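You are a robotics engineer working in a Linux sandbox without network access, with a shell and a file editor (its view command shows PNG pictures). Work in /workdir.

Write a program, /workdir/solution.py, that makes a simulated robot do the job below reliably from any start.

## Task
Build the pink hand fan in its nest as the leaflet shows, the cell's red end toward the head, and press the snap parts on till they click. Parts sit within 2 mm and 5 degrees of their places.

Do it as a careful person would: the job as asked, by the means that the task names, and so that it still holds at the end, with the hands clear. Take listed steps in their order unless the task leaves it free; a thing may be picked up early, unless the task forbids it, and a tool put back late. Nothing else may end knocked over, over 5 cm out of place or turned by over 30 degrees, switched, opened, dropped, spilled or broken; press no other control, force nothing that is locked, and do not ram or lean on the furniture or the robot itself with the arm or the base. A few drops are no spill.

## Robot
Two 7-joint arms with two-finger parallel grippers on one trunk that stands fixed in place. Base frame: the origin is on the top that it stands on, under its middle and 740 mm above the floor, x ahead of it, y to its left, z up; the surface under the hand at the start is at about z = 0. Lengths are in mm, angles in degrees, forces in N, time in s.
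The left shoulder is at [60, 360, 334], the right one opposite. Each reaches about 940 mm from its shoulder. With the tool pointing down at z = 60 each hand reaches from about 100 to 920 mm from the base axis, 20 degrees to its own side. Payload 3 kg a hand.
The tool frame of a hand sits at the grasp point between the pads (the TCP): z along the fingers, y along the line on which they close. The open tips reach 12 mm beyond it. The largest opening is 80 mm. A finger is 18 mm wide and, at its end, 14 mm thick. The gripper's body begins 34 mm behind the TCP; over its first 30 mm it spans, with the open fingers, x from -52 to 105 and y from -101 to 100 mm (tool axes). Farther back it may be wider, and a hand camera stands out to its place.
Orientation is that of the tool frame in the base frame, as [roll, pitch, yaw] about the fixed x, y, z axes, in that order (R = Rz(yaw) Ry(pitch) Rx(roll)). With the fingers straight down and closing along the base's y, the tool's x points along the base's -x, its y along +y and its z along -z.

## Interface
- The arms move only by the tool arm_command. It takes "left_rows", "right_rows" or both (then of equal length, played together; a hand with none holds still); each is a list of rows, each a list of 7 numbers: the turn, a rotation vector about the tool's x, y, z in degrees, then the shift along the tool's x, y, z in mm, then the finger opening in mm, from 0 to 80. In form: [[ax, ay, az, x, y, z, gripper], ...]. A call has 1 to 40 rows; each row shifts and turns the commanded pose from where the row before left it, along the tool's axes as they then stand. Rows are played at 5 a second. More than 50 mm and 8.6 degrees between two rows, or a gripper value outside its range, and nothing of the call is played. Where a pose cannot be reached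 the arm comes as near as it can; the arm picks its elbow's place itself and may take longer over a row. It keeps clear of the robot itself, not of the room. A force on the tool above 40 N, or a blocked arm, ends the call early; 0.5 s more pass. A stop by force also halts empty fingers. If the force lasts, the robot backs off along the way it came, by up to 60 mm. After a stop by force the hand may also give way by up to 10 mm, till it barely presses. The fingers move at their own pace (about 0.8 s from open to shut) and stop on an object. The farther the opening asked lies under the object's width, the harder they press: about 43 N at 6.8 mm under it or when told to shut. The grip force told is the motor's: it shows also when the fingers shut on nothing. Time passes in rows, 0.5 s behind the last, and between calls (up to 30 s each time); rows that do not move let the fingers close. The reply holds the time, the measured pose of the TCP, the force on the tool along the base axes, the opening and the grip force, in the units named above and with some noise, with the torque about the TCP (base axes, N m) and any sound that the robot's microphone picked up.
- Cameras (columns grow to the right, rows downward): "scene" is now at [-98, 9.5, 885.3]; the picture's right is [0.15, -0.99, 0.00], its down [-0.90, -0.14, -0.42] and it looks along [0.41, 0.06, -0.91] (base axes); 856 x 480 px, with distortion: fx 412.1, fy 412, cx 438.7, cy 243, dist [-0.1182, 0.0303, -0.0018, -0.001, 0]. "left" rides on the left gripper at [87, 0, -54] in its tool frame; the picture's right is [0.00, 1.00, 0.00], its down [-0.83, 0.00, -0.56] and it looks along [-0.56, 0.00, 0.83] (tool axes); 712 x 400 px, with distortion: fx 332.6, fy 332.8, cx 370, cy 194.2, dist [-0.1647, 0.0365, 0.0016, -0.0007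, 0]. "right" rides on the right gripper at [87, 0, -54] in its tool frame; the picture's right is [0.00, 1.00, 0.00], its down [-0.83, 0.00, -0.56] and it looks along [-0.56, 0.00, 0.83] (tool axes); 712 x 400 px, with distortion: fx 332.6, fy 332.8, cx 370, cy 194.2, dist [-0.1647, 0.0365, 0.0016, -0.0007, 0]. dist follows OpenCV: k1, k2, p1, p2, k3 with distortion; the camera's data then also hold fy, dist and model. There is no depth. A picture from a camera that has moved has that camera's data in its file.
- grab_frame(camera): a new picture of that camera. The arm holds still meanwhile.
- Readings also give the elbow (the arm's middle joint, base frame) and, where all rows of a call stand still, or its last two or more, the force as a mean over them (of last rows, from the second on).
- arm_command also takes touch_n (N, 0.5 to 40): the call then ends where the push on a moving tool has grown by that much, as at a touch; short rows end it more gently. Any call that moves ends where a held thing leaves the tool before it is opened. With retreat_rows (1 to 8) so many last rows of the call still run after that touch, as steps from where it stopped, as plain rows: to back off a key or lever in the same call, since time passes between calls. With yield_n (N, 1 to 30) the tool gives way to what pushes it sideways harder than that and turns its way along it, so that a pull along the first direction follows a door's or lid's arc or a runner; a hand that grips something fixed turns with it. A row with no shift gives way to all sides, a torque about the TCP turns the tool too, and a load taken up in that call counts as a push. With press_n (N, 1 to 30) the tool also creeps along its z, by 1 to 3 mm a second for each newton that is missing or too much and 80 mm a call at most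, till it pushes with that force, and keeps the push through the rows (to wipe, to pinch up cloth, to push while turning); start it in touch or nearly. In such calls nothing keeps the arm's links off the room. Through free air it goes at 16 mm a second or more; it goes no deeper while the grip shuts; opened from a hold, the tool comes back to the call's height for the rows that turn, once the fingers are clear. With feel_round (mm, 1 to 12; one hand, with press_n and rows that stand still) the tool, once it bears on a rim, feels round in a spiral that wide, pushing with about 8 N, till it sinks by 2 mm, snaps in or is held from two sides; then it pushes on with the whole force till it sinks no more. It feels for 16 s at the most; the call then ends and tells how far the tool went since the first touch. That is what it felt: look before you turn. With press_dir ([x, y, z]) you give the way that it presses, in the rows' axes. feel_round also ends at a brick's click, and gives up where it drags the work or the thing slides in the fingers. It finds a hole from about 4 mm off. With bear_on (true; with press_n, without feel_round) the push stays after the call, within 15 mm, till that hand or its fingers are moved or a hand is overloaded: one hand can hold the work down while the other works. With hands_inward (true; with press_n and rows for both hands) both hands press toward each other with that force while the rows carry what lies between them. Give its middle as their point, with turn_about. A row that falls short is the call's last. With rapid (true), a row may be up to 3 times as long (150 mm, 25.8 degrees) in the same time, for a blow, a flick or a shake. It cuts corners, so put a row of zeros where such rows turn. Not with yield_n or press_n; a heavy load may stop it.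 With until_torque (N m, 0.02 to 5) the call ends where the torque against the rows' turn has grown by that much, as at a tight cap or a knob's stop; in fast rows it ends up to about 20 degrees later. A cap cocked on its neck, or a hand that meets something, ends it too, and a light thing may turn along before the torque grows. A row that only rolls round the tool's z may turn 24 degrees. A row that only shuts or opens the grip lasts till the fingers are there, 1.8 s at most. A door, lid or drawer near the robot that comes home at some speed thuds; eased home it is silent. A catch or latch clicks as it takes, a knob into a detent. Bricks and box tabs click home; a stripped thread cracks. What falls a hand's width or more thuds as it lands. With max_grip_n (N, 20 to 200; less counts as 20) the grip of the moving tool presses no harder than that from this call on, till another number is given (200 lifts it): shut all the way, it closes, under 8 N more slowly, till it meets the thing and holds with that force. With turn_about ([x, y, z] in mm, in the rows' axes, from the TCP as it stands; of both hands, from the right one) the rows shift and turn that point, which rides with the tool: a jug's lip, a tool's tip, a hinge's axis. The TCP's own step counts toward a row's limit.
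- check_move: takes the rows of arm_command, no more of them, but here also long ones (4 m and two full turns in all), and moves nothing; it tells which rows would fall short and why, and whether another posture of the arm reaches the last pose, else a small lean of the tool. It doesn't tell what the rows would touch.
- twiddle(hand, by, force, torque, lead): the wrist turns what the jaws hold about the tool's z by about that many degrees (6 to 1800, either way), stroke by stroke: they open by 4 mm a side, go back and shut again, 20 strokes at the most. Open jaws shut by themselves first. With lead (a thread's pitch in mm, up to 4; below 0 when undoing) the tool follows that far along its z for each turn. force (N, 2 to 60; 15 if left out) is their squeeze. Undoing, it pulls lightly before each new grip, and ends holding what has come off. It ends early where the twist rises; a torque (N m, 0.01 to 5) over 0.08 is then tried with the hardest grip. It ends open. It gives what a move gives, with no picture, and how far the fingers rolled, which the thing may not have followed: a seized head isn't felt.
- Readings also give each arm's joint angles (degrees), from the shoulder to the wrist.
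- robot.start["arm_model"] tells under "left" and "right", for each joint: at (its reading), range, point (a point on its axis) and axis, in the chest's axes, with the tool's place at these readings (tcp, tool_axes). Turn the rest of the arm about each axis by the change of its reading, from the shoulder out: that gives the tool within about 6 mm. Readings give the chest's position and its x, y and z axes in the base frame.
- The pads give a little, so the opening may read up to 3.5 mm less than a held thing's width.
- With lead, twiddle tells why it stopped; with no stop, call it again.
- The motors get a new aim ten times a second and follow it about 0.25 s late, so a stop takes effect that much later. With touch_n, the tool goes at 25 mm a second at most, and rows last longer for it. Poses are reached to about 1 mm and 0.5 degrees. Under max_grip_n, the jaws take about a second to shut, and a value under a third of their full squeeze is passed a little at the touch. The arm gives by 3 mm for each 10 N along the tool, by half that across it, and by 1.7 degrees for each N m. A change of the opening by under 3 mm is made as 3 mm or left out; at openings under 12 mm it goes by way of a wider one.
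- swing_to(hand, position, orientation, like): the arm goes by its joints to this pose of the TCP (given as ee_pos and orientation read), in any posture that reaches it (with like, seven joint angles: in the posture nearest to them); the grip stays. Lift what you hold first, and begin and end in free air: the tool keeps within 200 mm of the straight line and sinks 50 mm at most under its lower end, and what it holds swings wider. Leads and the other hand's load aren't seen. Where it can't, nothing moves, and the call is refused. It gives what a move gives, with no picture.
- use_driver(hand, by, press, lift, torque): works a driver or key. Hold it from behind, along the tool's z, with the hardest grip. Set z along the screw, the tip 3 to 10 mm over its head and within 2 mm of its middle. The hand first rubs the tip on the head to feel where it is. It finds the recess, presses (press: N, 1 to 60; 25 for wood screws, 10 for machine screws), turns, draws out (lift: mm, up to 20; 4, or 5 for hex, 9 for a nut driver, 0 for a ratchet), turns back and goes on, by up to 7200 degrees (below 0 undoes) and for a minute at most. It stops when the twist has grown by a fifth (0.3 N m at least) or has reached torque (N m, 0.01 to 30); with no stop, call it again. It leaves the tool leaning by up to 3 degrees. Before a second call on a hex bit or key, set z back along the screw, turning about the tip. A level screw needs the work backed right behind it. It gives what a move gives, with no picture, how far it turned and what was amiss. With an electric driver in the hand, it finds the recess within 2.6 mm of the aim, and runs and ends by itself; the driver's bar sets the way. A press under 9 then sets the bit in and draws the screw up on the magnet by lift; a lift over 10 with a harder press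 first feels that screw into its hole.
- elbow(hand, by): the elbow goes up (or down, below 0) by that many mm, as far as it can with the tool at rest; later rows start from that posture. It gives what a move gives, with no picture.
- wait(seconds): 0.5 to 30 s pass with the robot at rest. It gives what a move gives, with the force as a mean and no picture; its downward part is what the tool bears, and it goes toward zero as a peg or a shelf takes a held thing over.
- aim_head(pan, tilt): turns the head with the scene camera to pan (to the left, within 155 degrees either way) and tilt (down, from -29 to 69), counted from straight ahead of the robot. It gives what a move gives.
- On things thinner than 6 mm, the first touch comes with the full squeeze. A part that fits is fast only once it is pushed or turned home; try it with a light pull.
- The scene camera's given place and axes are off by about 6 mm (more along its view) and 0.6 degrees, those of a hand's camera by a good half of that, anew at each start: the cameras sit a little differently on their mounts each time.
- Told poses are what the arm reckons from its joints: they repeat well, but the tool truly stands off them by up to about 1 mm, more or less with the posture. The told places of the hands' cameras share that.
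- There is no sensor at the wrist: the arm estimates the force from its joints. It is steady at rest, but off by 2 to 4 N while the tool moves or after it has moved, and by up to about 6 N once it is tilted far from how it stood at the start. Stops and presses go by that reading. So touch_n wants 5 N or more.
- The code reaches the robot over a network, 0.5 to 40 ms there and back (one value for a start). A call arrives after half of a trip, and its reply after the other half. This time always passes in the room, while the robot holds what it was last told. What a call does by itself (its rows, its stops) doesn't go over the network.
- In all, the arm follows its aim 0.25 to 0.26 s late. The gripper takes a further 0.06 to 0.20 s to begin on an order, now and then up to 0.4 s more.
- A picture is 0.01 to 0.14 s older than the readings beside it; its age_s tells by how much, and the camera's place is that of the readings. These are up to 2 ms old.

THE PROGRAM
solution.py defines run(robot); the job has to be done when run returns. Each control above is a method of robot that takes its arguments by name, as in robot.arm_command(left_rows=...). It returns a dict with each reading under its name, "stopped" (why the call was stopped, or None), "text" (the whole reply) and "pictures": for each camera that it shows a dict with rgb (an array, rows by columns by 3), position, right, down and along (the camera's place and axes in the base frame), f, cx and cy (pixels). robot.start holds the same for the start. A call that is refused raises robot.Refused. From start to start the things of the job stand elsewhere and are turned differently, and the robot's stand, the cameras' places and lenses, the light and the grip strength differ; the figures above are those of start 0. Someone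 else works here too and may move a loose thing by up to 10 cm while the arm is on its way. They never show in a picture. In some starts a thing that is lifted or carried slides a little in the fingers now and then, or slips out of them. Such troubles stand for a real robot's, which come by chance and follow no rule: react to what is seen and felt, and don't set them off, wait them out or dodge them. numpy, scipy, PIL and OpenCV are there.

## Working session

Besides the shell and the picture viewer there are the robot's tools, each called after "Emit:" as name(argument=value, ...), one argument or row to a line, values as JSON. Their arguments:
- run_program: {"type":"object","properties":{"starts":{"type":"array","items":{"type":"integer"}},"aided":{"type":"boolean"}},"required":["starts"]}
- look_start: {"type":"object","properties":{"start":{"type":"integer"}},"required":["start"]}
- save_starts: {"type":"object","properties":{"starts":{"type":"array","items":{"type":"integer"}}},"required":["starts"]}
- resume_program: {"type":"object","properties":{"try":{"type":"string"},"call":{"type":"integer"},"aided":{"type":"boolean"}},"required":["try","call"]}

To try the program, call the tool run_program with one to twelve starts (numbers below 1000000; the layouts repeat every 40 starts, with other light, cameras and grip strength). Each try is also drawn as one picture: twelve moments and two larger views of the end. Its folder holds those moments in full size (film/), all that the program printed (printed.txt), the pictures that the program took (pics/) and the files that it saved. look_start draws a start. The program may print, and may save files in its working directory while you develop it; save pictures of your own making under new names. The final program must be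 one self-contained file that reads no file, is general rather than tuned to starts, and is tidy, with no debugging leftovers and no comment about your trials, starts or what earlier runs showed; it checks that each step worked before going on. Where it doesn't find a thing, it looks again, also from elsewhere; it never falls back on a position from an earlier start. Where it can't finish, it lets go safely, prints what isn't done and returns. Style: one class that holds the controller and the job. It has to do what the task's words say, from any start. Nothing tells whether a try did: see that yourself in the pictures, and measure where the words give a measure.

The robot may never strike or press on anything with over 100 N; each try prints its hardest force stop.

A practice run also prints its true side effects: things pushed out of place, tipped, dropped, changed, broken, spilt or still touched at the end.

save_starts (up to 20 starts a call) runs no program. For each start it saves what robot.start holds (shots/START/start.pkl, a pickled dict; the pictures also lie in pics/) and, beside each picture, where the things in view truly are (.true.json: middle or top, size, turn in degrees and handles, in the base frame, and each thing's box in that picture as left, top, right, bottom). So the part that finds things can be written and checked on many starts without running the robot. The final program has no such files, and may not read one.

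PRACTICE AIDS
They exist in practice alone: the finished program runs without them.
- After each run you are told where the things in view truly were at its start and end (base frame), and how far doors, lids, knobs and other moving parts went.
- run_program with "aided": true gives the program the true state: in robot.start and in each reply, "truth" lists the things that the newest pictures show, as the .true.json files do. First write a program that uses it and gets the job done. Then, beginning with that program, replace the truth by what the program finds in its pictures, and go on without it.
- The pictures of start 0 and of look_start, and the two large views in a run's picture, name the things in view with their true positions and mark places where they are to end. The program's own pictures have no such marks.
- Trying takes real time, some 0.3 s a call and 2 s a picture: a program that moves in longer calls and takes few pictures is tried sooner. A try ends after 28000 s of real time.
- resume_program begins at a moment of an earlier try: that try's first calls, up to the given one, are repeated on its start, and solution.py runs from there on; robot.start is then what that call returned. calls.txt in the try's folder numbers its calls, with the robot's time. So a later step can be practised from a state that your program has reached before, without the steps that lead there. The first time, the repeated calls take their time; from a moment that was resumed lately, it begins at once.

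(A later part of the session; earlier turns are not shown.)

```bash
cd /workdir; cat dev/src/80_job*
```

```text
class FanBuilder(FanBuilder):  #JOIN
    # ------------------------------------------------------------ taking and setting down

    def seat_plan(self, side, name, in_hand):
        """The easiest way for an arm to hold a part over its seat: cost, posture and the part's yaw there."""
        bodies, in_tool, options = self.obstacles(name), np.r_[HAND_BALLS, finger_balls(PARTS[name].main.width)], []
        for yaw in PARTS[name].turns:
            goal = self.nest @ self.fan @ PARTS[name].seat @ shift(yaw=yaw) @ inv(in_hand)
            posture, cost = self.posture_for(side, [shift(z=HOVER) @ goal, goal], bodies, in_tool)
            options.append((cost + 0.3 * abs(wrapped(yaw_of(goal @ DOWN) - yaw_of(self.nest))), posture, yaw))
        return min(options, key=lambda option: option[0])

    def plain_grips(self, name):
        """Grips square to a part, from which it can go straight to its seat."""
        main = PARTS[name].main
        for yaw in main.yaws:
            tool = self.places[name] @ main_grip(name, yaw)
            if clearance(placed(tool, HAND_BALLS[:, :3]), HAND_BALLS[:, 3], COLUMNS).min() > 2:
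                yield grip_at(tool, main.width, 0, plain=True)

    def leaning_grips(self, name):
        """Grips for a part in a tight spot. A steep one, or one with little between the pads, only draws it out."""
        pose, part, asides = self.places[name], PARTS[name], np.arange(0, 9.1, 0.5)
        heading = bearing(outward(pose[:3, 3])) if part.round else yaw_of(pose)
        for way, pitch, roll in product(part.spare, (0, 12, -12, 22, -22, 28, -28, 33, -33, 42, 48), (0, 10, -10)):
            sines = np.abs(np.sin(np.radians([pitch, roll])))
            tips, top = placed(pose, [(way.x, 0, way.tips), (way.x, 0, way.top)])
            tips[2] += sines @ (8, way.width / 2 + 20)
            for yaw, skew in product(way.yaws, (0, 10, -10) if abs(pitch) > 25 else (0,)):
                tool = shift(*tips, heading + yaw + skew) @ DOWN @ turn(1, pitch) @ turn(0, roll) @ shift(z=-TIP)
                back = -np.sign(pitch) * unit(tool[:3, 0] * (1, 1, 0))
                centres = placed(tool, HAND_BALLS[:, :3]) + asides[:, None, None] * back
                allowed = asides[clearance(centres, HAND_BALLS[:, 3], COLUMNS).min(1) > 0.8]
                if not len(allowed):
                    continue
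                tool = shift(*allowed[0] * back) @ tool
                depth = TIP - placed(inv(tool), top)[2] - sines[1] * way.width / 2
                odd = (3 * tilt_of(inv(pose) @ tool @ DOWN) + 2 * abs(roll) + 3 * abs(skew) + abs(way.x - part.main.x)
                       + 10 * allowed[0] + 30 * max(0, 4.5 - depth) + 80 * (way.width != part.main.width))
                draws = pitch and pose[2, 3] < 2 and (depth < 2.5 or allowed[0] > 5 or pitch > 40)
                if depth > (0.5 if draws else 2.5):
                    yield grip_at(tool, way.width, odd, drawn=shift(*20 * back + (0, 0, 0.5)) @ tool if draws else None)

    def sweeps(self, name):
        """Ways for one finger of the wide-open hand to sweep a small round part away from an arm's base."""
        pose, way, away = self.places[name], PARTS[name].spare[0], outward(self.places[name][:3, 3])
        if not PARTS[name].round or way.tips > 2 or pose[2, 3] > 2 or norm(away) > 140:
            return
        for yaw, pitch, hand, height in product(range(0, 360, 5), (-33, -28, 42, 48), (1, -1), (4, 5, 6)):
            sweep = hand * (36.5 - way.width / 2)
            along = np.sign(pitch) * 9 - (height - 0.7) / np.sin(np.radians(pitch))
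            tool = shift(*pose[:2, 3], height, bearing(away) + yaw) @ DOWN @ turn(1, pitch) @ shift(along, sweep, -TIP)
            gain = hand * tool[:3, 1] @ unit(away)
            if gain > 0.3 and clearance(placed(tool, HAND_BALLS[:, :3]), HAND_BALLS[:, 3], COLUMNS).min() > 0.8:
                yield grip_at(tool, way.width, 160 + 20 * height - 100 * gain, sweep=sweep, openings=[79])

    def righting_grips(self, name):
        """Grips for a toppled part. The hand leans one way to take it and the other way to set it down.

        Where there is no room for that, it moves the part as it lies.
        """
        pose, body, tilt = self.places[name], MODELS[name][0].corners, tilt_of(self.places[name])
        along = pose[:3, 0] * max(0, np.ptp(body[:, 0]) / 2 - 20)
        floor = pose[2, 3] - grounded(pose, MODELS[name])[2, 3]
        headings = yaw_of(pose) + np.array(PARTS[name].main.yaws) if tilt > 170 else [bearing(pose[:3, 2])]
        pitches = (-48, -42, -33, -22, -12, 0, 12, 22, 33, 42, 48, 57)
        least = 88 if along.any() or (tilt > 170 and np.ptp(body[:, 0]) > 30) else min(80, tilt - 35)
        for heading, flip, first, last in product(headings, (0, 180), pitches, pitches):
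            frame, turned = shift(yaw=heading), last - first if flip else first - last
            if turned and not least < turned < 91:
                continue
            middle = placed(pose, body.mean(0)) + along * np.sign(along @ (frame[:3, 0] + (0, 0, 1)))
            tips = floor + max(1.3, 0.5 + 8 * np.sin(np.radians(abs(first))))
            depth = min(5, (middle[2] - tips) / np.cos(np.radians(first)))
            tool = shift(*middle, heading + flip) @ DOWN @ turn(1, first) @ shift(z=depth - TIP)
            rest = grounded(DOWN @ turn(1, last) @ inv(tool) @ pose, MODELS[name])
            hand = np.r_[HAND_BALLS + (0, 0, 0, 3), finger_balls(0)]
            fall = max(0, (hand[:, 3] - placed(rest @ inv(pose) @ tool, hand[:, :3])[:, 2]).max())
            if depth > -0.5 and fall < 5:
                rest = shift(*-placed(rest, body.mean(0))[:2], fall) @ rest
                odd = 2 * (90 - turned) + 10 * fall - 10 * depth + (250 + abs(first)) * (not turned) + 50
                yield grip_at(tool, np.ptp(placed(inv(frame) @ pose, body)[:, 1]), odd, rest=rest)

    def clear_grips(self, name, grips):
        """Those of some grips that keep clear of other things, each with the fingers' opening, easiest first."""
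        point, clear = self.places[name][None, :3, 3], []
        others = [body for body in self.obstacles(name) if clearance(point, 300.0, [body])[0] < 0]
        itself = posed(self.places[name], MODELS[name])
        for grip, opening in ((grip, opening) for grip in grips for opening in grip.openings):
            hand = np.concatenate([HAND_BALLS, *map(finger_balls, {opening, min(opening, grip.width + 15)})])
            poses = [grip.tool, grip.tool @ shift(z=-20)] + [grip.drawn] * (grip.drawn is not None)
            path = np.array([placed(pose, hand[:, :3]) for pose in poses])
            gap = np.minimum(self.gaps(path, hand[:, 3], others), path[..., 2] - hand[:, 3] + 10 * (hand[:, 2] > -20))
            gap = (gap - 2 * (hand[:, 2] < -20)).min()
            if gap > 1 and clearance(path[0, :len(HAND_BALLS)], HAND_BALLS[:, 3], itself).min() > 0:
                hover = grip.tool @ shift(z=-HOVER)
                blind = self.is_hidden(placed(grip.tool, (0, -grip.sweep, 0)), hover)
                cost = grip.odd + 10 * max(0, 8 - gap) + 2 * (grip.openings[0] - opening) + 100 * blind
                clear.append(SimpleNamespace(**vars(grip), opening=opening, hover=hover, hand=hand, blind=blind,
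                                             cost=cost))
        return sorted(clear, key=lambda grip: grip.cost)

    def is_barred(self, side, tool):
        """Whether a grip like this one has failed before."""
        return any(side == other and norm(tool - bad) < 6 and tilt_of(inv(bad) @ tool) < 4
                   and abs(yaw_of(inv(bad) @ tool)) < 10 for other, bad in self.barred)

    def choose_grip(self, name, for_seat, leaning=True):
        """The best clear and reachable way to take a part, or None."""
        pose, part, onward, options = self.places[name], PARTS[name], {}, []
        upright = tilt_of(pose) < 3 and pose[2, 3] < 2
        kinds = [self.plain_grips(name), chain(self.leaning_grips(name), self.sweeps(name)) if leaning else ()]
        for grips in [self.righting_grips(name)] if is_toppled(pose) else kinds:
            for grip in self.clear_grips(name, grips):
                least = min(onward.values(), default=0) if grip.plain else 400
                if options and grip.cost + least * for_seat > min(option.cost for option in options):
                    break
                for side in (side for side in self.nest_for if not self.is_barred(side, grip.tool)):
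                    posture, effort = self.posture_for(side, [grip.hover, grip.tool], self.obstacles(), grip.hand)
                    if posture is None:
                        continue
                    option = SimpleNamespace(**vars(grip), side=side, posture=posture)
                    option.part = shift(*grip.sweep * grip.tool[:3, 1]) @ pose
                    if part.round and name not in TURNS and not is_toppled(pose):
                        option.part = option.part @ shift(yaw=yaw_of(inv(pose) @ grip.tool @ DOWN))
                    direct = for_seat and upright and grip.plain and not grip.blind
                    way = side, direct, part.round or (inv(grip.tool) @ pose)[0, 0] > 0
                    if way not in onward:
                        in_hand = inv(grip.tool) @ option.part
                        onward[way] = min(400, self.seat_plan(side, name, in_hand)[0]) if direct else 400
                    stretch = max(0, norm((grip.tool[:3, 3] - SHOULDER[side])[:2]) - 620)
                    option.direct = onward[way] < 400
                    option.cost += effort + 0.5 * stretch + onward[way] * for_seat
                    options.append(option)
            if options and min(option.cost for option in options) < 250 + 400 * for_seat:
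                break
        return min(options, key=lambda option: option.cost, default=None)

    def hover_over(self, name, for_seat):
        """Finds a part, measures it from close by and returns the grip over which a hand then stands, or None."""
        view, sure, blocked = None, False, 0
        for _ in range(14):
            if name not in self.places and not self.search(name):
                return None
            grip = self.choose_grip(name, for_seat)
            there = grip is not None and view is not None and self.stands_over(grip)
            if grip is None or (not sure and (there or grip.blind)):
                blocked += grip is None
                if blocked > 3:
                    return None
                unseen = self.unseen_round(self.places[name][:3, 3], 190)
                if grip is None and blocked > 1 and len(unseen):
                    self.scan(unseen[norm(unseen - np.median(unseen, 0), axis=1).argmin()])
                view = self.look_down_on(self.places[name][:3, 3], (200, 280))
            else:
                self.set_fingers(grip.side, grip.opening)
                if there and self.can_glide(grip.side, grip.tool):
                    grip.view = view
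                    return grip
                if there or not (self.take_turn(grip.side) and self.travel(grip.side, grip.posture)):
                    self.barred.append((grip.side, grip.tool))
                    continue
                if grip.blind:
                    continue
                view = self.snap(grip.side)
            sure = view is not None and self.examine(view, name)
        return None

    def stands_over(self, grip):
        way = inv(self.tool(grip.side)) @ grip.hover
        return (norm(way[:3, 3]) < 15 and norm(turn_vector(way)) < 20
                and np.abs(self.joints(grip.side) - grip.posture).max() < 30)

    def note_loose(self):
        """Enters the part that leaves the hand as lying below it."""
        name, pose = self.held.name, self.tool(self.held.side) @ self.held.pose
        self.places[name] = grounded(pose, MODELS[name]) if is_toppled(pose) else shift(*pose[:2, 3], 0, yaw_of(pose))
        self.held = None

    def note_slip(self):
        print(f"The fingers have lost the {self.held.name}.")
        self.slipped.add(self.held.name)
        self.note_loose()

    def holds(self):
        """Whether a part is in a hand. If the fingers have left its width, it hangs lower, by a thinner place."""
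        if self.held:
            width = self.state[self.held.side + "_grip_width"]
            if width < 0.8:
                self.note_slip()
            elif self.held.firm and abs(width - self.held.width + 1) > 4:
                self.held.firm, self.held.pose = False, shift(z=8) @ self.held.pose
        return self.held is not None

    def reach(self, grip):
        """Feels its way down to a grip and tells whether the hand got there."""
        if all(self.glide(grip.side, grip.tool @ shift(z=-rise), 5, touch_n=8) for rise in (32, 6)):
            self.glide(grip.side, grip.tool, 2, touch_n=8)
        return norm(self.tool(grip.side)[:3, 3] - grip.tool[:3, 3]) < 3

    def pinch(self, name, grip):
        """Shuts the fingers on a part and tells whether it is between them."""
        self.set_fingers(grip.side, 0)
        in_hand = inv(self.tool(grip.side)) @ grip.part
        in_hand[1, 3] -= placed(in_hand, placed(inv(grip.part) @ grip.tool, (0, 0, TIP)))[1]
        self.held = SimpleNamespace(side=grip.side, name=name, pose=in_hand, width=grip.width, rest=grip.rest,
                                    firm=True)
        if self.holds() and not self.held.firm:
            self.note_slip()
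        return self.holds()

    def take(self, name, grip):
        """Grips and lifts a part, or only shifts it where the grip is meant for that. Tells whether it is held."""
        side = grip.side
        if not (self.reach(grip) and (grip.sweep or self.pinch(name, grip))):
            self.set_fingers(side, grip.opening)
            self.barred.append((side, grip.tool))
        elif grip.sweep:
            openings = np.arange(grip.width + 4, grip.opening, 4.0)[::-1]
            self.call("arm_command", **{side + "_rows": [[0] * 6 + [opening] for opening in openings.tolist()]})
            self.set_fingers(side, grip.width + 15)
            self.places[name] = grip.part
        elif grip.drawn is not None:
            self.glide(side, grip.drawn, 3, touch_n=8)
            self.note_loose()
            self.set_fingers(side, grip.opening)
        else:
            del self.places[name]
            if grip.direct:
                self.measure_grip(grip, self.snap(side))
        for goal in (self.tool(side) @ shift(z=-30), grip.hover):
            self.glide(side, goal, 10)
        return self.holds()

    def measure_grip(self, grip, view):
        """Measures how a part sits in the fingers, from the views of it before and after they shut."""
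        held, tool = self.held, self.tool(grip.side)
        before, after, stood = inv(grip.view.pose) @ tool, inv(view.pose) @ tool, inv(tool) @ grip.part

        def poses_for(numbers):
            x, y, z, yaw, y_before, yaw_before = numbers
            return [before @ shift(x, y_before, z, yaw_before) @ stood, after @ shift(x, y, z, yaw) @ held.pose]

        turning = 0.6 if held.name in TURNS else 0.01
        numbers, share, _ = fit_edges([grip.view, view], MODELS[held.name], poses_for,
                                      [1.5, 0.3, 0.08, turning, 0.5, turning], (8, 5, 3, 2.5))
        if share > 0.55:
            held.pose = shift(*numbers[:4]) @ held.pose
        held.view, held.gripped = view, held.pose

    def follow_slide(self, view):
        """Finds how the held part has slid between the pads since it was gripped; False if that can't be told."""
        held, camera = self.held, inv(self.mount[self.held.side])
        model, best, scores = posed(camera @ held.gripped, MODELS[held.name]), np.zeros(3), []
        for reach, step in ((0, 1), ((9, 12, 0), 0.6), ((1.5, 1.5, 6), 0.75), ((0.5, 0.5, 1), 0.25)):
            tries = best + list(product(*(np.arange(-far, far + 0.01, step) for far in np.broadcast_to(reach, 3))))
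            slides = [shift(x, 0, z + TIP - 4) @ turn(1, pitch) @ shift(z=4 - TIP) for x, z, pitch in tries]
            merit = follow(held.view, view, model, camera @ slides @ inv(camera)) - np.abs(tries) @ (0.04, 0.004, 0.01)
            best, slide = tries[merit.argmax()], slides[merit.argmax()]
            scores.append(merit.max())
        slid = scores[-1] > scores[0] + 0.07
        held.pose = slide @ held.gripped if slid else held.gripped
        return scores[-1] > 0.3 and not (slid and (abs(best[0]) > 4 or abs(best[2]) > 3))

    def lower(self, side, goal, overshoot, shy=np.eye(4)):
        """Lowers the hand toward a pose and a little beyond until it touches; returns how far above the pose it is."""
        self.glide(side, shy @ shift(z=35) @ goal)
        for pose, step in ((shy @ shift(z=21), 4), (shift(z=17), 2), (shift(z=11), 3), (shift(z=-overshoot), 1.5)):
            if not self.glide(side, pose @ goal, step, touch_n=7):
                break
        return self.tool(side)[2, 3] - goal[2, 3]

    def let_go(self, side, slack=9):
        """Opens the fingers a little and draws the hand up."""
        self.set_fingers(side, self.state[side + "_grip_width"] + slack)
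        self.held = None
        self.glide(side, shift(z=HOVER) @ self.tool(side), 12)

    def is_handy(self, name, places):
        """Whether, with the loose things at these places, a part is easy to fit, or to turn over if it lies toppled."""
        now = self.built, self.places
        self.built, self.places = list(PARTS)[:list(PARTS).index(name)], places
        grip = self.choose_grip(name, True, leaning=False)
        self.built, self.places = now
        return grip is not None and grip.cost < (450 if grip.direct else 650 * is_toppled(places[name]))

    def free_spots(self):
        """Postures and tool poses that stand the held part on the mat, first those from which it is handy."""
        side, name, main = self.held.side, self.held.name, PARTS[self.held.name].main
        bodies, in_tool = self.obstacles() + COLUMNS, self.tool_balls(side)
        spots = placed(self.nest, [(x, y, 0) for x in range(-300, 100, 25) for y in range(-500, 401, 25)])
        elsewhere = norm((spots - self.tool(side)[:3, 3])[:, :2], axis=1) > 75
        spots = spots[elsewhere & (self.gaps(spots + (0, 0, 5), 35.0, bodies) > 0)]
        awkward = {arm: 2 * np.maximum(np.abs(norm((spots - SHOULDER[arm])[:, :2], axis=1) - 480) - 140, 0)
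                   for arm in SIDES}
        onward = [awkward[arm] + min(400, self.seat_plan(arm, name, inv(main_grip(name, yaw)))[0])
                  for arm in self.nest_for for yaw in main.yaws[:2]]
        cramped = np.maximum(240 - cdist(spots[:, :2], [(0, 0), *(SHOULDER[arm][:2] for arm in SIDES)]).min(1), 0)
        cost = 0.2 * norm(spots - self.tool(side)[:3, 3], axis=1) + np.min(onward, 0) + awkward[side] / 2 + 2 * cramped
        hand = np.r_[HAND_BALLS + (0, 0, 0, 8), finger_balls(main.width + 16) + (0, 0, 0, 14)]
        ground = balls(range(-180, 71, 10), range(-60, 61, 10), (3,), 10)
        stand = self.held.rest @ inv(self.held.pose)
        lying = self.held.rest if is_toppled(self.held.rest) else np.eye(4)
        hands = [main_grip(name, 0), stand]
        around = np.concatenate([ground[clearance(ground[:, :3], 7.0, MODELS[name]) < 0],
                                 *(np.c_[placed(tool, hand[:, :3]), hand[:, 3]] for tool in hands)])
        order, unhandy = np.argsort(cost), []
        for first in range(0, len(order), 8):
            options = []
            for i, yaw in product(order[first:first + 8], yaw_of(self.nest) + np.arange(0, 360, 45)):
                pose = shift(*spots[i], yaw) @ shift(-main.x)
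                if self.gaps(placed(pose, around[:, :3]), around[:, 3], bodies).min() > 0:
                    goal = pose @ stand
                    posture, effort = self.posture_for(side, [shift(z=HOVER) @ goal, goal], bodies, in_tool)
                    options += [(cost[i] + effort, pose @ lying, posture, goal)] * (posture is not None)
            for _, pose, posture, goal in sorted(options, key=lambda option: option[0])[:5]:
                if len(unhandy) < 40 and self.is_handy(name, {**self.places, name: pose}):
                    yield posture, goal
                else:
                    unhandy.append((posture, goal))
        yield from unhandy

    def put_aside(self):
        """Stands the held part on a free spot of the mat; False if it is lost on the way."""
        side, name = self.held.side, self.held.name
        for posture, goal in islice(self.free_spots(), 12):
            arrived = self.travel(side, posture)
            if not self.holds():
                return False
            if arrived and self.can_glide(side, goal):
                self.lower(side, goal, 8)
                kept = self.holds()
                if kept:
                    self.note_loose()
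                self.let_go(side, 14)
                return kept
        raise RuntimeError(f"there is no room to set the {name} down")

    # ------------------------------------------------------------ fitting the parts

    def fit_fan(self, view):
        """The pose in a hand's view of the back shell, which has some play in the nest, or of its place there."""
        fan = [body for name in self.built for body in posed(PARTS[name].seat, MODELS[name])]
        covers, nest = [solid(body.corners) for body in fan], self.nest_for[view.camera]
        fit = fit_pose([view], NEST + posed(self.fan, covers), nest, [1.2, 1.2, 0.6, 0.02, 0.02, 0.2], (8, 5, 3, 2.5))
        nest = fit.pose if fit.share > 0.6 and fit.count > 40 else nest
        if fan:
            shell = len(MODELS["back shell"])
            blocks = posed(shift(z=-PLATE), [solid(body.corners) for body in NEST])
            fit = fit_pose([view], blocks + fan[:shell] + covers[shell:], nest @ shift(z=PLATE),
                           [0.5, 0.8, 0.02, 0.01, 0.01, 0.4], (4, 2.5, 2.5))
            self.fan = inv(nest) @ fit.pose if fit.share > 0.6 else shift(z=PLATE)
        return nest @ self.fan

    def press(self, side, limit, lowest, rest):
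        """Pushes down, harder by steps, until it clicks, the push reaches a limit or the tool sinks to a height."""
        for _ in range(16):
            self.call("arm_command", **{side + "_rows": [[0, 0, 0, 0, 0, 1.2, self.opening[side]]]})
            if self.clicked or self.force(side)[2] - rest > limit or self.tool(side)[2, 3] < lowest:
                break
        slack = max(0.0, self.force(side)[2] - rest) / 3.2
        self.call("arm_command", **{side + "_rows": [[0, 0, 0, 0, 0, -slack, self.opening[side]]]})

    def seat(self, yaw, feel):
        """Measures the held part and its seat from above and lowers the one into the other.

        Returns the tool's pose for the seated part, or None with the hand raised again.
        """
        side, name, part = self.held.side, self.held.name, PARTS[self.held.name]
        above, view = self.tool(side), self.snap(side)
        if not (self.holds() and self.held.firm and self.follow_slide(view)):
            return None
        view.covers = view.covers + posed(inv(self.mount[side]) @ self.held.pose, MODELS[name])
        fan = self.fit_fan(view)
        goal = fan @ part.seat @ shift(yaw=yaw) @ inv(self.held.pose)
        if not self.can_glide(side, goal):
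            return None
        height = self.lower(side, goal, 0 if part.gentle else 3, shift(*-part.shy * fan[:3, 0]))
        if feel and part.snaps + 2 < height < part.snaps + 10 and self.holds():
            self.call("arm_command", **{side + "_rows": [[0] * 7] * 3}, press_n=8, feel_round=3)
            height = self.tool(side)[2, 3] - goal[2, 3]
        if height < part.snaps + 2 and self.holds() and self.held.firm:
            return goal
        self.glide(side, shift(z=20) @ self.tool(side), 5)
        self.glide(side, above, 10)
        return None

    def insert(self):
        """Brings the held part to its seat, presses it home and lets go of it. Tells whether that worked."""
        side, name, part = self.held.side, self.held.name, PARTS[self.held.name]
        _, posture, yaw = self.seat_plan(side, name, self.held.pose)
        if posture is None or not self.travel(side, posture):
            return False
        self.clicked, rest, goal = False, self.force(side)[2], None
        for feel in (False, False, True):
            if goal is None and self.holds() and self.held.firm:
                goal = self.seat(yaw, feel)
        if goal is None:
            return False
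        seated = goal @ self.held.pose
        if not part.gentle:
            self.press(side, 28 if part.snaps else 15, goal[2, 3] - 1.5, rest)
        self.let_go(side)
        if part.snaps and not self.clicked:
            top = pose_of(placed(seated, (0, 0, part.thumb[0] + TIP)), goal[:3, :3])
            self.set_fingers(side, part.thumb[1])
            self.lower(side, top, 1)
            self.press(side, 33, top[2, 3] - 3, rest)
            proud = self.tool(side)[2, 3] - top[2, 3]
            self.glide(side, shift(z=HOVER) @ goal, 12)
            if not self.clicked and abs(proud) > 1:
                self.places[name] = shift(z=max(proud, 0)) @ seated
                return False
        self.built.append(name)
        return True

    def move_aside(self, name, only_if_askew=False):
        """Moves a part to a free spot of the mat and tells whether it now lies there."""
        for _ in range(5):
            grip = self.hover_over(name, False)
            if grip is None:
                return False
            if only_if_askew and tilt_of(grip.part) < 3 and grip.part[2, 3] < 2:
                return True
            if self.take(name, grip) and self.put_aside():
                return True
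        return False

    def clear_the_way(self):
        """Moves the parts aside that lie on the nest, on or against other things, or too near the fan to come."""
        for name, part in PARTS.items():
            if name not in self.places:
                continue
            corners = np.concatenate([body.corners for body in posed(self.places[name], MODELS[name])]) * (1, 1, 0)
            gap = clearance(corners, 0.0, posed(self.nest @ shift(z=-5), NEST[:1])).min()
            if gap < 39 and name != "back shell" and not self.is_handy(name, {name: self.places[name]}):
                self.move_aside(name)
            elif part.rides or gap < -4:
                self.move_aside(name, only_if_askew=True)

    def culprits(self, name):
        """The loose parts that may be in the way of one that can't be reached, or lie on one that can't be found."""
        others = [other for other in PARTS if other in self.places and other != name]
        if name not in self.places:
            return [other for other in others if PARTS[other].rides]
        apart = {other: norm((self.places[other] - self.places[name])[:2, 3]) for other in others}
        return sorted((other for other in others if apart[other] < 150), key=apart.get)

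    def install(self, name):
        """Takes a part and fits it, over again where something goes amiss."""
        tried = set()
        for _ in range(10):
            grip = self.hover_over(name, True)
            if grip is None:
                other = next((other for other in self.culprits(name) if other not in tried), name)
                if other != name:
                    self.move_aside(other)
                elif name in self.places and name not in tried:
                    self.doubt(name, self.places.pop(name))
                else:
                    amiss = "can't be reached" if name in self.places else "was not found"
                    raise RuntimeError(f"the {name} {amiss}")
                tried.add(other)
            elif self.take(name, grip) and grip.direct and self.insert():
                return
            if self.holds():
                self.put_aside()
        raise RuntimeError(f"the {name} would not go into its place")

    def build(self):
        """Does the whole job. Where it can't, it says what is left and sets down what it holds."""
        try:
            self.get_bearings()
            for side in SIDES:
                self.rise(side)
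            for side in SIDES:
                self.calibrate(side)
            self.survey()
            self.clear_the_way()
            for name in PARTS:
                self.install(name)
            print("The fan is built.")
        except Exception as trouble:
            print(f"Stopped: {trouble}. Not fitted: {', '.join(name for name in PARTS if name not in self.built)}.")
        self.stand_clear()

    def stand_clear(self):
        """Lets go of a held part, on a free spot or else on whatever lies below the hand, and parks the arms."""
        with suppress(Exception):
            if self.holds():
                self.put_aside()
        if self.holds():
            side = self.held.side
            self.glide(side, shift(z=-self.tool(side)[2, 3]) @ self.tool(side), 4, touch_n=7)
            self.let_go(side)
        for side in SIDES:
            with suppress(RuntimeError):
                self.park(side)


def run(robot):
    FanBuilder(robot).build()
```

```bash
cd /workdir; cat dev/src/50_maps.py; cat dev/t_2030.py; cat dev/pic.py; cat dev/hooks.py 2>/dev/null || cat dev/src/hooks.py
```

```text
# ---------------------------------------------------------------- maps of the table

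CELL = 2.0                              # side of a map cell
MAP_CORNER = np.array([-160.0, -800.0])
MAP_SHAPE = (500, 940)                  # cells along x and along y
CLUTTER = 70.0                          # how tall anything is taken to be that is neither bare mat nor a known thing
# Colours under light in which the nest's plate is 200, 200, 200.
PALETTE = {"mat": [(30, 92, 94), (18, 55, 56)], "green": [(36, 85, 48)], "pink": [(205, 155, 183), (140, 96, 118)],
           "yellow": [(220, 190, 60)], "gold": [(225, 188, 110)], "brass": [(135, 120, 90)],
           "white": [(205, 208, 218)], "grey": [(118, 124, 136)], "black": [(52, 60, 65), (24, 27, 29)],
           "blue": [(55, 95, 190)], "red": [(200, 55, 55)]}


def map_cells(points):
    cells = np.clip(((points[..., :2] - MAP_CORNER) / CELL).round().astype(int), 0, np.array(MAP_SHAPE) - 1)
    return cells[..., 0], cells[..., 1]


def map_points(height):
    cells = np.indices(MAP_SHAPE).transpose(1, 2, 0)
    return np.dstack([MAP_CORNER + CELL * cells, np.full(MAP_SHAPE, height)])


def footprints():
    """The map cells at the arms' bases."""
    return np.min([norm((map_points(0) - SHOULDER[side])[..., :2], axis=-1) for side in SIDES], 0) < 115


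def fill(canvas, corners, value):
    """Paints the convex hull of some corners, given as columns and rows."""
    hull = cv2.convexHull((np.asarray(corners) * 16).round().astype(np.int32))
    cv2.fillConvexPoly(canvas, hull, value, cv2.LINE_8, 4)


def top_view(view, points):
    """The colours that a view shows at some points, and which of them it sees."""
    free = np.ones(view.rgb.shape[:2], np.uint8)
    for body in view.covers:
        fill(free, project(view, body.corners), 0)
    points = placed(inv(view.pose), points)
    seen = in_sight(view, points, 1)
    pixels = project(view, np.where(seen[..., None], points, (0, 0, 1))).astype(np.float32)
    return cv2.remap(view.rgb, pixels, None, cv2.INTER_LINEAR), seen & (cv2.remap(free, pixels, None, 0) > 0)


def is_mat(colours):
    red, green, blue = np.moveaxis(colours, -1, 0)
    return (red < 0.68 * green) & (blue > 0.66 * green) & (blue < 1.2 * green)


def colour_shares(colours):
    """For each colour of the palette, how well each pixel goes with it."""
    def features(rgb):
        red, green, blue = np.moveaxis(np.log(np.asarray(rgb, np.float32) + 10), -1, 0)
        return np.stack([red - green, blue - green, 0.35 * green], -1)

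    pixels = features(colours)
    likes = [sum(np.exp(-((pixels - shade) ** 2).sum(-1) / 0.03) for shade in features(shades)) + 1e-12
             for shades in PALETTE.values()]
    return dict(zip(PALETTE, likes / np.sum(likes, 0)))


def stencils(look, pose, camera, half):
    """Masks, by colour, of a thing as a camera sees it against the table, and a mask of its surroundings."""
    labels, names = np.zeros((4 * half + 2, 4 * half + 2), np.uint8), [None]
    for colours, corners in look:
        points = placed(pose, corners)
        points = camera + (points - camera) * ((camera[2] - pose[2, 3]) / (camera[2] - points[:, 2:]))
        names += [colours] * (colours not in names)
        fill(labels, (points - pose[:3, 3])[:, 1::-1] * 2 / CELL + 2 * half + 0.5, names.index(colours))
    away = cv2.distanceTransform((labels == 0).astype(np.uint8), cv2.DIST_L2, 3) * CELL / 2
    masks = [(name, labels == i) for i, name in enumerate(names) if name] + [(None, (away > 3) & (away < 10))]
    return [(name, cv2.resize(mask.astype(np.float32), None, fx=0.5, fy=0.5, interpolation=cv2.INTER_AREA))
            for name, mask in masks if mask.any()]


def square(near, half):
    """The points of a map that reaches so many cells to each side of a point."""
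    offsets = CELL * (np.indices((2 * half + 1,) * 2).transpose(1, 2, 0) - half)
    return near + np.dstack([offsets, 0 * offsets[..., 0]])


def peaks(scores, yaws, points, count, apart):
    """The best scores and poses, some way apart, in maps of scores at some points, one map for each yaw."""
    best, found = np.max(scores, 0), []
    for _ in range(count):
        row, column = np.unravel_index(best.argmax(), best.shape)
        yaw = yaws[np.argmax([score[row, column] for score in scores])]
        found.append((best[row, column], shift(*points[row, column], yaw)))
        cv2.circle(best, (int(column), int(row)), int(apart / CELL), 0, -1)
    return found


def match(view, look, near, radius, yaws, count=1):
    """The best scores and poses for a thing's colours within a square round a point; none in a grazing view."""
    reach = max(norm(corners[:, :2], axis=1).max() + 1.5 * corners[:, 2].max() for _, corners in look)
    half, span = int((1.15 * reach + 12) / CELL), int(radius / CELL)
    colours, seen = top_view(view, square(near, span + half))
    shares = colour_shares(colours)
    maps = {name: sum(shares[colour] for colour in name.split()) for name, _ in look if name}
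    main = next(iter(maps))
    other = (0.4 if {"grey", "black"} & set(main.split()) else 0.85) * (1 - maps[main])
    maps[None] = np.maximum(shares["mat"] + 0.7 * shares["green"], other)
    maps = {name: np.where(seen, values, 0.25).astype(np.float32) for name, values in maps.items()}
    scores = []
    for yaw in yaws:
        masks = stencils(look, shift(*near, yaw), view.pose[:3, 3], half)
        if len(masks) < 2:
            return []
        agree = [cv2.matchTemplate(maps[name], mask / mask.sum(), cv2.TM_CCORR) for name, mask in masks]
        weights = [mask.sum() ** 0.3 for _, mask in masks[:-1]]
        scores.append(np.exp(np.average(np.log(np.maximum(agree[:-1], 0.02)), 0, weights)) * agree[-1])
    return peaks(scores, yaws, square(near, span), count, max(20, 0.6 * reach))


def spot_nest(view, near, radius):
    """Likely poses of the nest in a view, by the pattern of its pale plate and dark blocks."""
    def detail(picture):
        return np.clip(cv2.GaussianBlur(picture, None, 1) - cv2.GaussianBlur(picture, None, 4), -25, 25)

    half, span, yaws, scores = 105, int(radius / CELL), range(0, 360, 3), []
    colours, seen = top_view(view, square(near, span + half) + (0, 0, PLATE))
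    picture = detail(colours[..., 0]) * seen
    for yaw in yaws:
        pattern = np.full((2 * half + 1,) * 2, 30, np.float32)
        for i, body in enumerate(posed(shift(yaw=yaw), NEST)):
            fill(pattern, body.corners[:, 1::-1] / CELL + half, 50 if i else 200)
        scores.append(cv2.matchTemplate(picture, detail(pattern), cv2.TM_CCORR))
    return [pose for _, pose in peaks(scores, yaws, square(near, span), 4, 30)]


def spot(view, name, near, radius, count=3):
    """Likely places of a thing in a view, best first, each as a score and a pose."""
    period, step = TURNS.get(name, (1, 1))
    found = []
    for _, pose in match(view, LOOKS[name], np.asarray(near, float), radius, np.arange(0, period, step), count):
        yaws = yaw_of(pose) + (step * np.arange(-2, 3) / 3 if period > 1 else np.zeros(1))
        found += match(view, LOOKS[name], pose[:3, 3], 16, yaws)
    return sorted(found, key=lambda item: -item[0])


def silhouette(camera, bodies, margin):
    """The map cells that some bodies hide from a camera's place, with a margin round them."""
    hidden = np.zeros(MAP_SHAPE, np.uint8)
    for body in bodies:
        shadow = camera + (body.corners - camera) * (camera[2] / np.maximum(camera[2] - body.corners[:, 2:], 20))
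        fill(hidden, (np.r_[shadow, body.corners][:, :2] - MAP_CORNER)[:, ::-1] / CELL, 1)
    return cv2.dilate(hidden, cv2.getStructuringElement(cv2.MORPH_ELLIPSE, (2 * int(margin / CELL) + 1,) * 2)) > 0

from pic import *
b,S=builder('047_start2030',22); gains(b,'046',2030,b.nest); b.slipped={'motor'}; b.places.pop('motor',None); print(b.built,list(b.places))
for n in (203,209,257,265,269):
    v=pic(b,'046',2030,n,39); at=np.array([293,-69,0.]) if n<260 else np.array([320,547,0.])
    print(n,[(h,[(round(float(s),2),p[:2,3].round().tolist()) for s,p in spot(v,'motor',at+(0,0,h),100,2)]) for h in (0,5,18)])
    f=b.fit_part(v,'motor',shift(*at[:2],5 if n<260 else 18)); print('  fit',f.pose[:3,3].round(),round(tilt_of(f.pose)),round(f.share,2),f.count)
    f=b.identify(v,'motor',shift(*at+(15,15,0)),130); print('  identify',f and (f.pose[:3,3].round(),round(tilt_of(f.pose)),round(f.share,2),f.count))
b,S=builder('047_start2032',22); gains(b,'046',2032,b.nest); b.slipped={'back shell'}; b.built=[]; b.places={k:p for k,p in b.places.items() if k not in('motor','back shell')}
for n in (112,128,138,143,163,169,185,197,213,225,240,252,271,276):
    v=pic(b,'046',2032,n,49); t=b.tool(v.camera); f=b.identify(v,'back shell',shift(*t[:2,3]),130); m=spot(v,'motor',(260,164,0),30,1)[0]
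    print(n,v.camera,t[:3,3].round(),round(tilt_of(t@DOWN)),'shell',f and (f.pose[:3,3].round().tolist(),round(yaw_of(f.pose)),round(tilt_of(f.pose)),round(f.share,2)),'motor in tool',placed(inv(t),(260,164,14)).round(),round(float(m[0]),2))
from replay import *
def pic(b,run,start,n,w):
    """A view from a picture of an unlogged try."""
    f=glob.glob(f'/workdir/runs/{run}_start{start}/pics/{n:03d}_*.json')[0]; cam=f.split('_')[-1][:-5]; c=json.load(open(f)); c['rgb']=cv2.imread(f[:-5]+'.png')[...,::-1]
    pose=told_pose(c); b.tool=lambda side:pose@inv(b.mount[cam]); b.state[cam+'_grip_width']=w
    return b.view_of(cam,c)
def builder(run,i):
    b,S=replay(run,i); b.find_room([v for v in S[:i+1] if v.camera=='scene'][-1])
    for v in S:
        b.mount[v.camera]=v.mount
    return b,S
def gains(b,run,start,nest):
    for f in sorted(glob.glob(f'/workdir/runs/{run}_start{start}/pics/0[0-4]*.json'))[3:]:
        n=int(f.split('/')[-1][:3]); v=pic(b,run,start,n,80)
        spots=np.array([[(x,y,PLATE) for x in range(-170,50,6) for y in (-60,-52,-44,-36,36,60)]]); c,s=top_view(v,placed(nest,spots)); p=np.median(c[s],0); b.gains[v.camera]=b.gains[v.camera]*p[1]/p
import pickle,time,traceback
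np.set_printoptions(suppress=True,linewidth=200,precision=2)
def six(T): return np.r_[T[:3,3],turn_vector(T)]
TN={'fan back shell':'back shell','small fan motor':'motor','motor clamp ring':'clamp ring','six-bladed rotor':'rotor','front guard':'front guard','guard badge':'badge','rechargeable cell':'cell','switch board':'switch board','handle shell':'handle shell','push button':'push button','hand fan leaflet':'leaflet','cell rest':'cell rest'}
import builtins
LOG=open('log.txt','w')
def print(*a,**k):
    builtins.print(*a,file=LOG,flush=True)
    if str(a[0]).startswith('Stopped'): builtins.print(traceback.format_exc(),file=LOG,flush=True)
    if str(a[0]).startswith(('The fan','Stopped','real')): builtins.print(*a)
FOLLOW=[]; follow0=follow
def follow(*a):
    r=follow0(*a); FOLLOW.append(r.max()); return r
class Dev(FanBuilder):
    def __init__(s,robot):
        super().__init__(robot); s.shots=[]; s.truth={}; s.note(robot.start); s.tag=''; s.n=0; s.pressing=False; s.log=None
    def note(s,r):
        for t in r.get('truth') or []: s.truth[TN.get(t['name'],t['name'])]=t
    def call(s,c,**a):
        try: r=super().call(c,**a)
        except s.robot.Refused as e:
            print('  REFUSED',c,a.get('hand'),np.round(a.get('position',0)),np.round(s.joints(a['hand'])).astype(int).tolist() if 'hand' in a else '',np.round(a.get('like',0)).astype(int).tolist(),str(e)[:30]); raise
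        s.note(r); s.n+=1
        if c=='swing_to' and (r['stopped'] or np.abs(s.joints(a['hand'])-a['like']).max()>8): print('  swing',a['hand'],np.round(a['position']),np.round(a['like']),np.round(s.joints(a['hand'])-a['like']),r['stopped'])
        if s.pressing and c=='arm_command': side=[k for k in SIDES if k+'_rows' in a][0]; s.plog.append('%.1f/%.0f'%((s.tool(side)-s.goal)[2,3],s.force(side)[2]))
        if r.get('heard') and not s.pressing: print('  HEARD',r['heard'],s.n)
        if r.get('stopped') and 'as much as was asked' not in r['stopped']: print('  STOP',s.n,c,r['stopped'][:200])
        if 'feel_round' in a: print('  FEEL',r['stopped'])
        return r
    def snap(s,cam):
        v=super().snap(cam); d=dict(vars(v)); d['rgb']=np.clip(v.rgb,0,255).astype('u1'); d['tag']=s.tag; d['mount']=s.mount[cam]
        if cam in SIDES: d['tool']=s.tool(cam); d['w']=s.state[cam+'_grip_width']
        d.update(truth=dict(s.truth),nest=s.nest,fan=s.fan,built=list(s.built),places=dict(s.places),held=s.held and {k:v for k,v in vars(s.held).items() if k!='view'},time=s.state['time'],flat=np.packbits(s.flat),room=[solid(b.corners) for b in s.room],leaflet=s.leaflet,nest_for=dict(s.nest_for),joints={k:s.joints(k) for k in SIDES}); s.shots.append(d); return v
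    def route(s,side,goal,refused):
        t=time.process_time(); p=super().route(side,goal,refused); t=time.process_time()-t
        if p is None or len(p)>2 or t>1: print('  route',side,np.round(tool_at(side,goal)[:3,3]),None if p is None else len(p),len(refused),round(t,1))
        return p
    def calibrate(s,side):
        s.tag='nest'; super().calibrate(side); print('calib',side,six(s.mount[side]),six(s.nest_for[side])[[0,1,5]] if side in s.nest_for else None,s.gains[side],s.state['time'])
    def survey(s):
        s.tag='scene'; super().survey(); print('survey',s.n,' '.join(f'{n.split()[-1]}({p[0,3]:.0f},{p[1,3]:.0f})' for n,p in s.places.items()))
    def search(s,n):
        print(' search',n); r=super().search(n); print(' search ->',r); return r
    def install(s,n): print('=====',n,s.n,s.state['time']); super().install(n)
    def hover_over(s,n,f):
        s.tag='hover '+n; return super().hover_over(n,f)
    def choose_grip(s,n,f,leaning=True):
        t=time.process_time(); g=super().choose_grip(n,f,leaning)
        if not leaning: print(' handy?',n,np.round(s.places[n][:2,3]),round(yaw_of(s.places[n])),g and (g.side,round(g.cost),g.direct)); return g
        print(' grip',n,None if g is None else (g.side,round(g.cost),'direct' if g.direct else 'aside',g.opening,round(yaw_of(g.tool@DOWN)),round(tilt_of(g.tool@DOWN)),'drawn' if g.drawn is not None else '','blind' if g.blind else '',g.sweep or '',np.round(g.posture).astype(int).tolist()),round(time.process_time()-t,1)); return g
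    def fit_part(s,v,n,g):
        f=super().fit_part(v,n,g); print(' fit',n,six(f.pose)[:3],round(yaw_of(f.pose)),'tilt',round(tilt_of(f.pose)),round(f.share,2),f.count); return f
    def examine(s,v,n):
        r=super().examine(v,n)
        t=s.truth.get(n)
        if not r or n in s.slipped: print(' sure' if r else ' unsure',n,n in s.places and six(s.places[n])[:3],len(s.shots)-1,t and (t['centre'],t['tilt']))
        return r
    def note_slip(s):
        print(' SLIP',s.held.name,(s.tool(s.held.side)@s.held.pose)[:3,3].round(),s.n,len(s.shots)); super().note_slip()
    def reach(s,g):
        r=super().reach(g)
        if not r: print(' reach False',(s.tool(g.side)-g.tool)[:3,3],s.force(g.side),list(s.places))
        return r
    def fit_toppled(s,v,n,g):
        f=super().fit_toppled(v,n,g)
        if f: print(' toppled',n,six(f.pose)[:3],'tilt',round(tilt_of(f.pose)),round(f.share,2),f.count)
        return f
    def take(s,n,g):
        r=super().take(n,g); print(' take',r,s.n,s.state[g.side+'_grip_width'],s.state[g.side+'_finger_force']); return r
    def measure_grip(s,g,v):
        s.shots[-1]['tag']='gripped '+s.held.name; was=s.held.pose; super().measure_grip(g,v); print(' gripped',six(s.held.pose@inv(was))[[0,1,2,5]],s.rel())
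    def rel(s):
        t=s.truth.get(s.held.name)
        return t and ('TRUE',placed(inv(s.tool(s.held.side)),t['centre']).round(1).tolist(),t['tilt'],round(wrapped(t['yaw']+90-yaw_of(s.tool(s.held.side)@DOWN),180)))
    def glide(s,side,goal,step=20.0,**o):
        r=super().glide(side,goal,step,**o)
        if s.log is not None: s.log.append((s.tool(side)-goal)[:3,3].round(1).tolist())
        return r
    def follow_slide(s,v):
        r=super().follow_slide(v); print(' slide',r,six(s.held.pose@inv(s.held.gripped))[[0,2,4]],np.round(FOLLOW[-4:],2),s.rel()); return r
    def fit_fan(s,v):
        p=super().fit_fan(v); print(' fan',six(inv(s.nest_for[v.camera])@p@inv(s.fan))[[0,1,2,5]],six(s.fan)[[0,1,5]]); return p
    def lower(s,side,goal,*o):
        s.log=[]; h=super().lower(side,goal,*o); s.goal=goal; print(' lower',round(h,1),s.log[-3:],s.force(side),s.n); s.log=None; return h
    def press(s,side,limit,lowest,rest):
        n=s.n; s.plog=[]; s.pressing=True; super().press(side,limit,lowest,rest); s.pressing=False; print(' press',s.clicked,' '.join(s.plog),(s.tool(side)-s.goal)[:2,3])
    def insert(s):
        s.tag='over '+s.held.name; n=s.held.name; side=s.held.side; r=super().insert()
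        if r and n=='push button': s.tag='final'; s.snap(side)
        t=s.truth.get(n); print(' insert',r,t and (t['centre'],t['foot_top_z'],t['yaw'],t['tilt'])); return r
    def move_aside(s,n,**k): print('--- move aside',n,k); return super().move_aside(n,**k)
    def put_aside(s):
        n=s.held.name; s.tag='aside '+n; r=super().put_aside(); print(' aside',n,r,six(s.places[n])[[0,1,5]] if n in s.places else None); return r
def run(robot):
    x=Dev(robot); t=time.time()
    try: x.build()
    finally: pickle.dump(x.shots,open('shots.pkl','wb')); print('real',round(time.time()-t),'cpu',round(time.process_time()))
```

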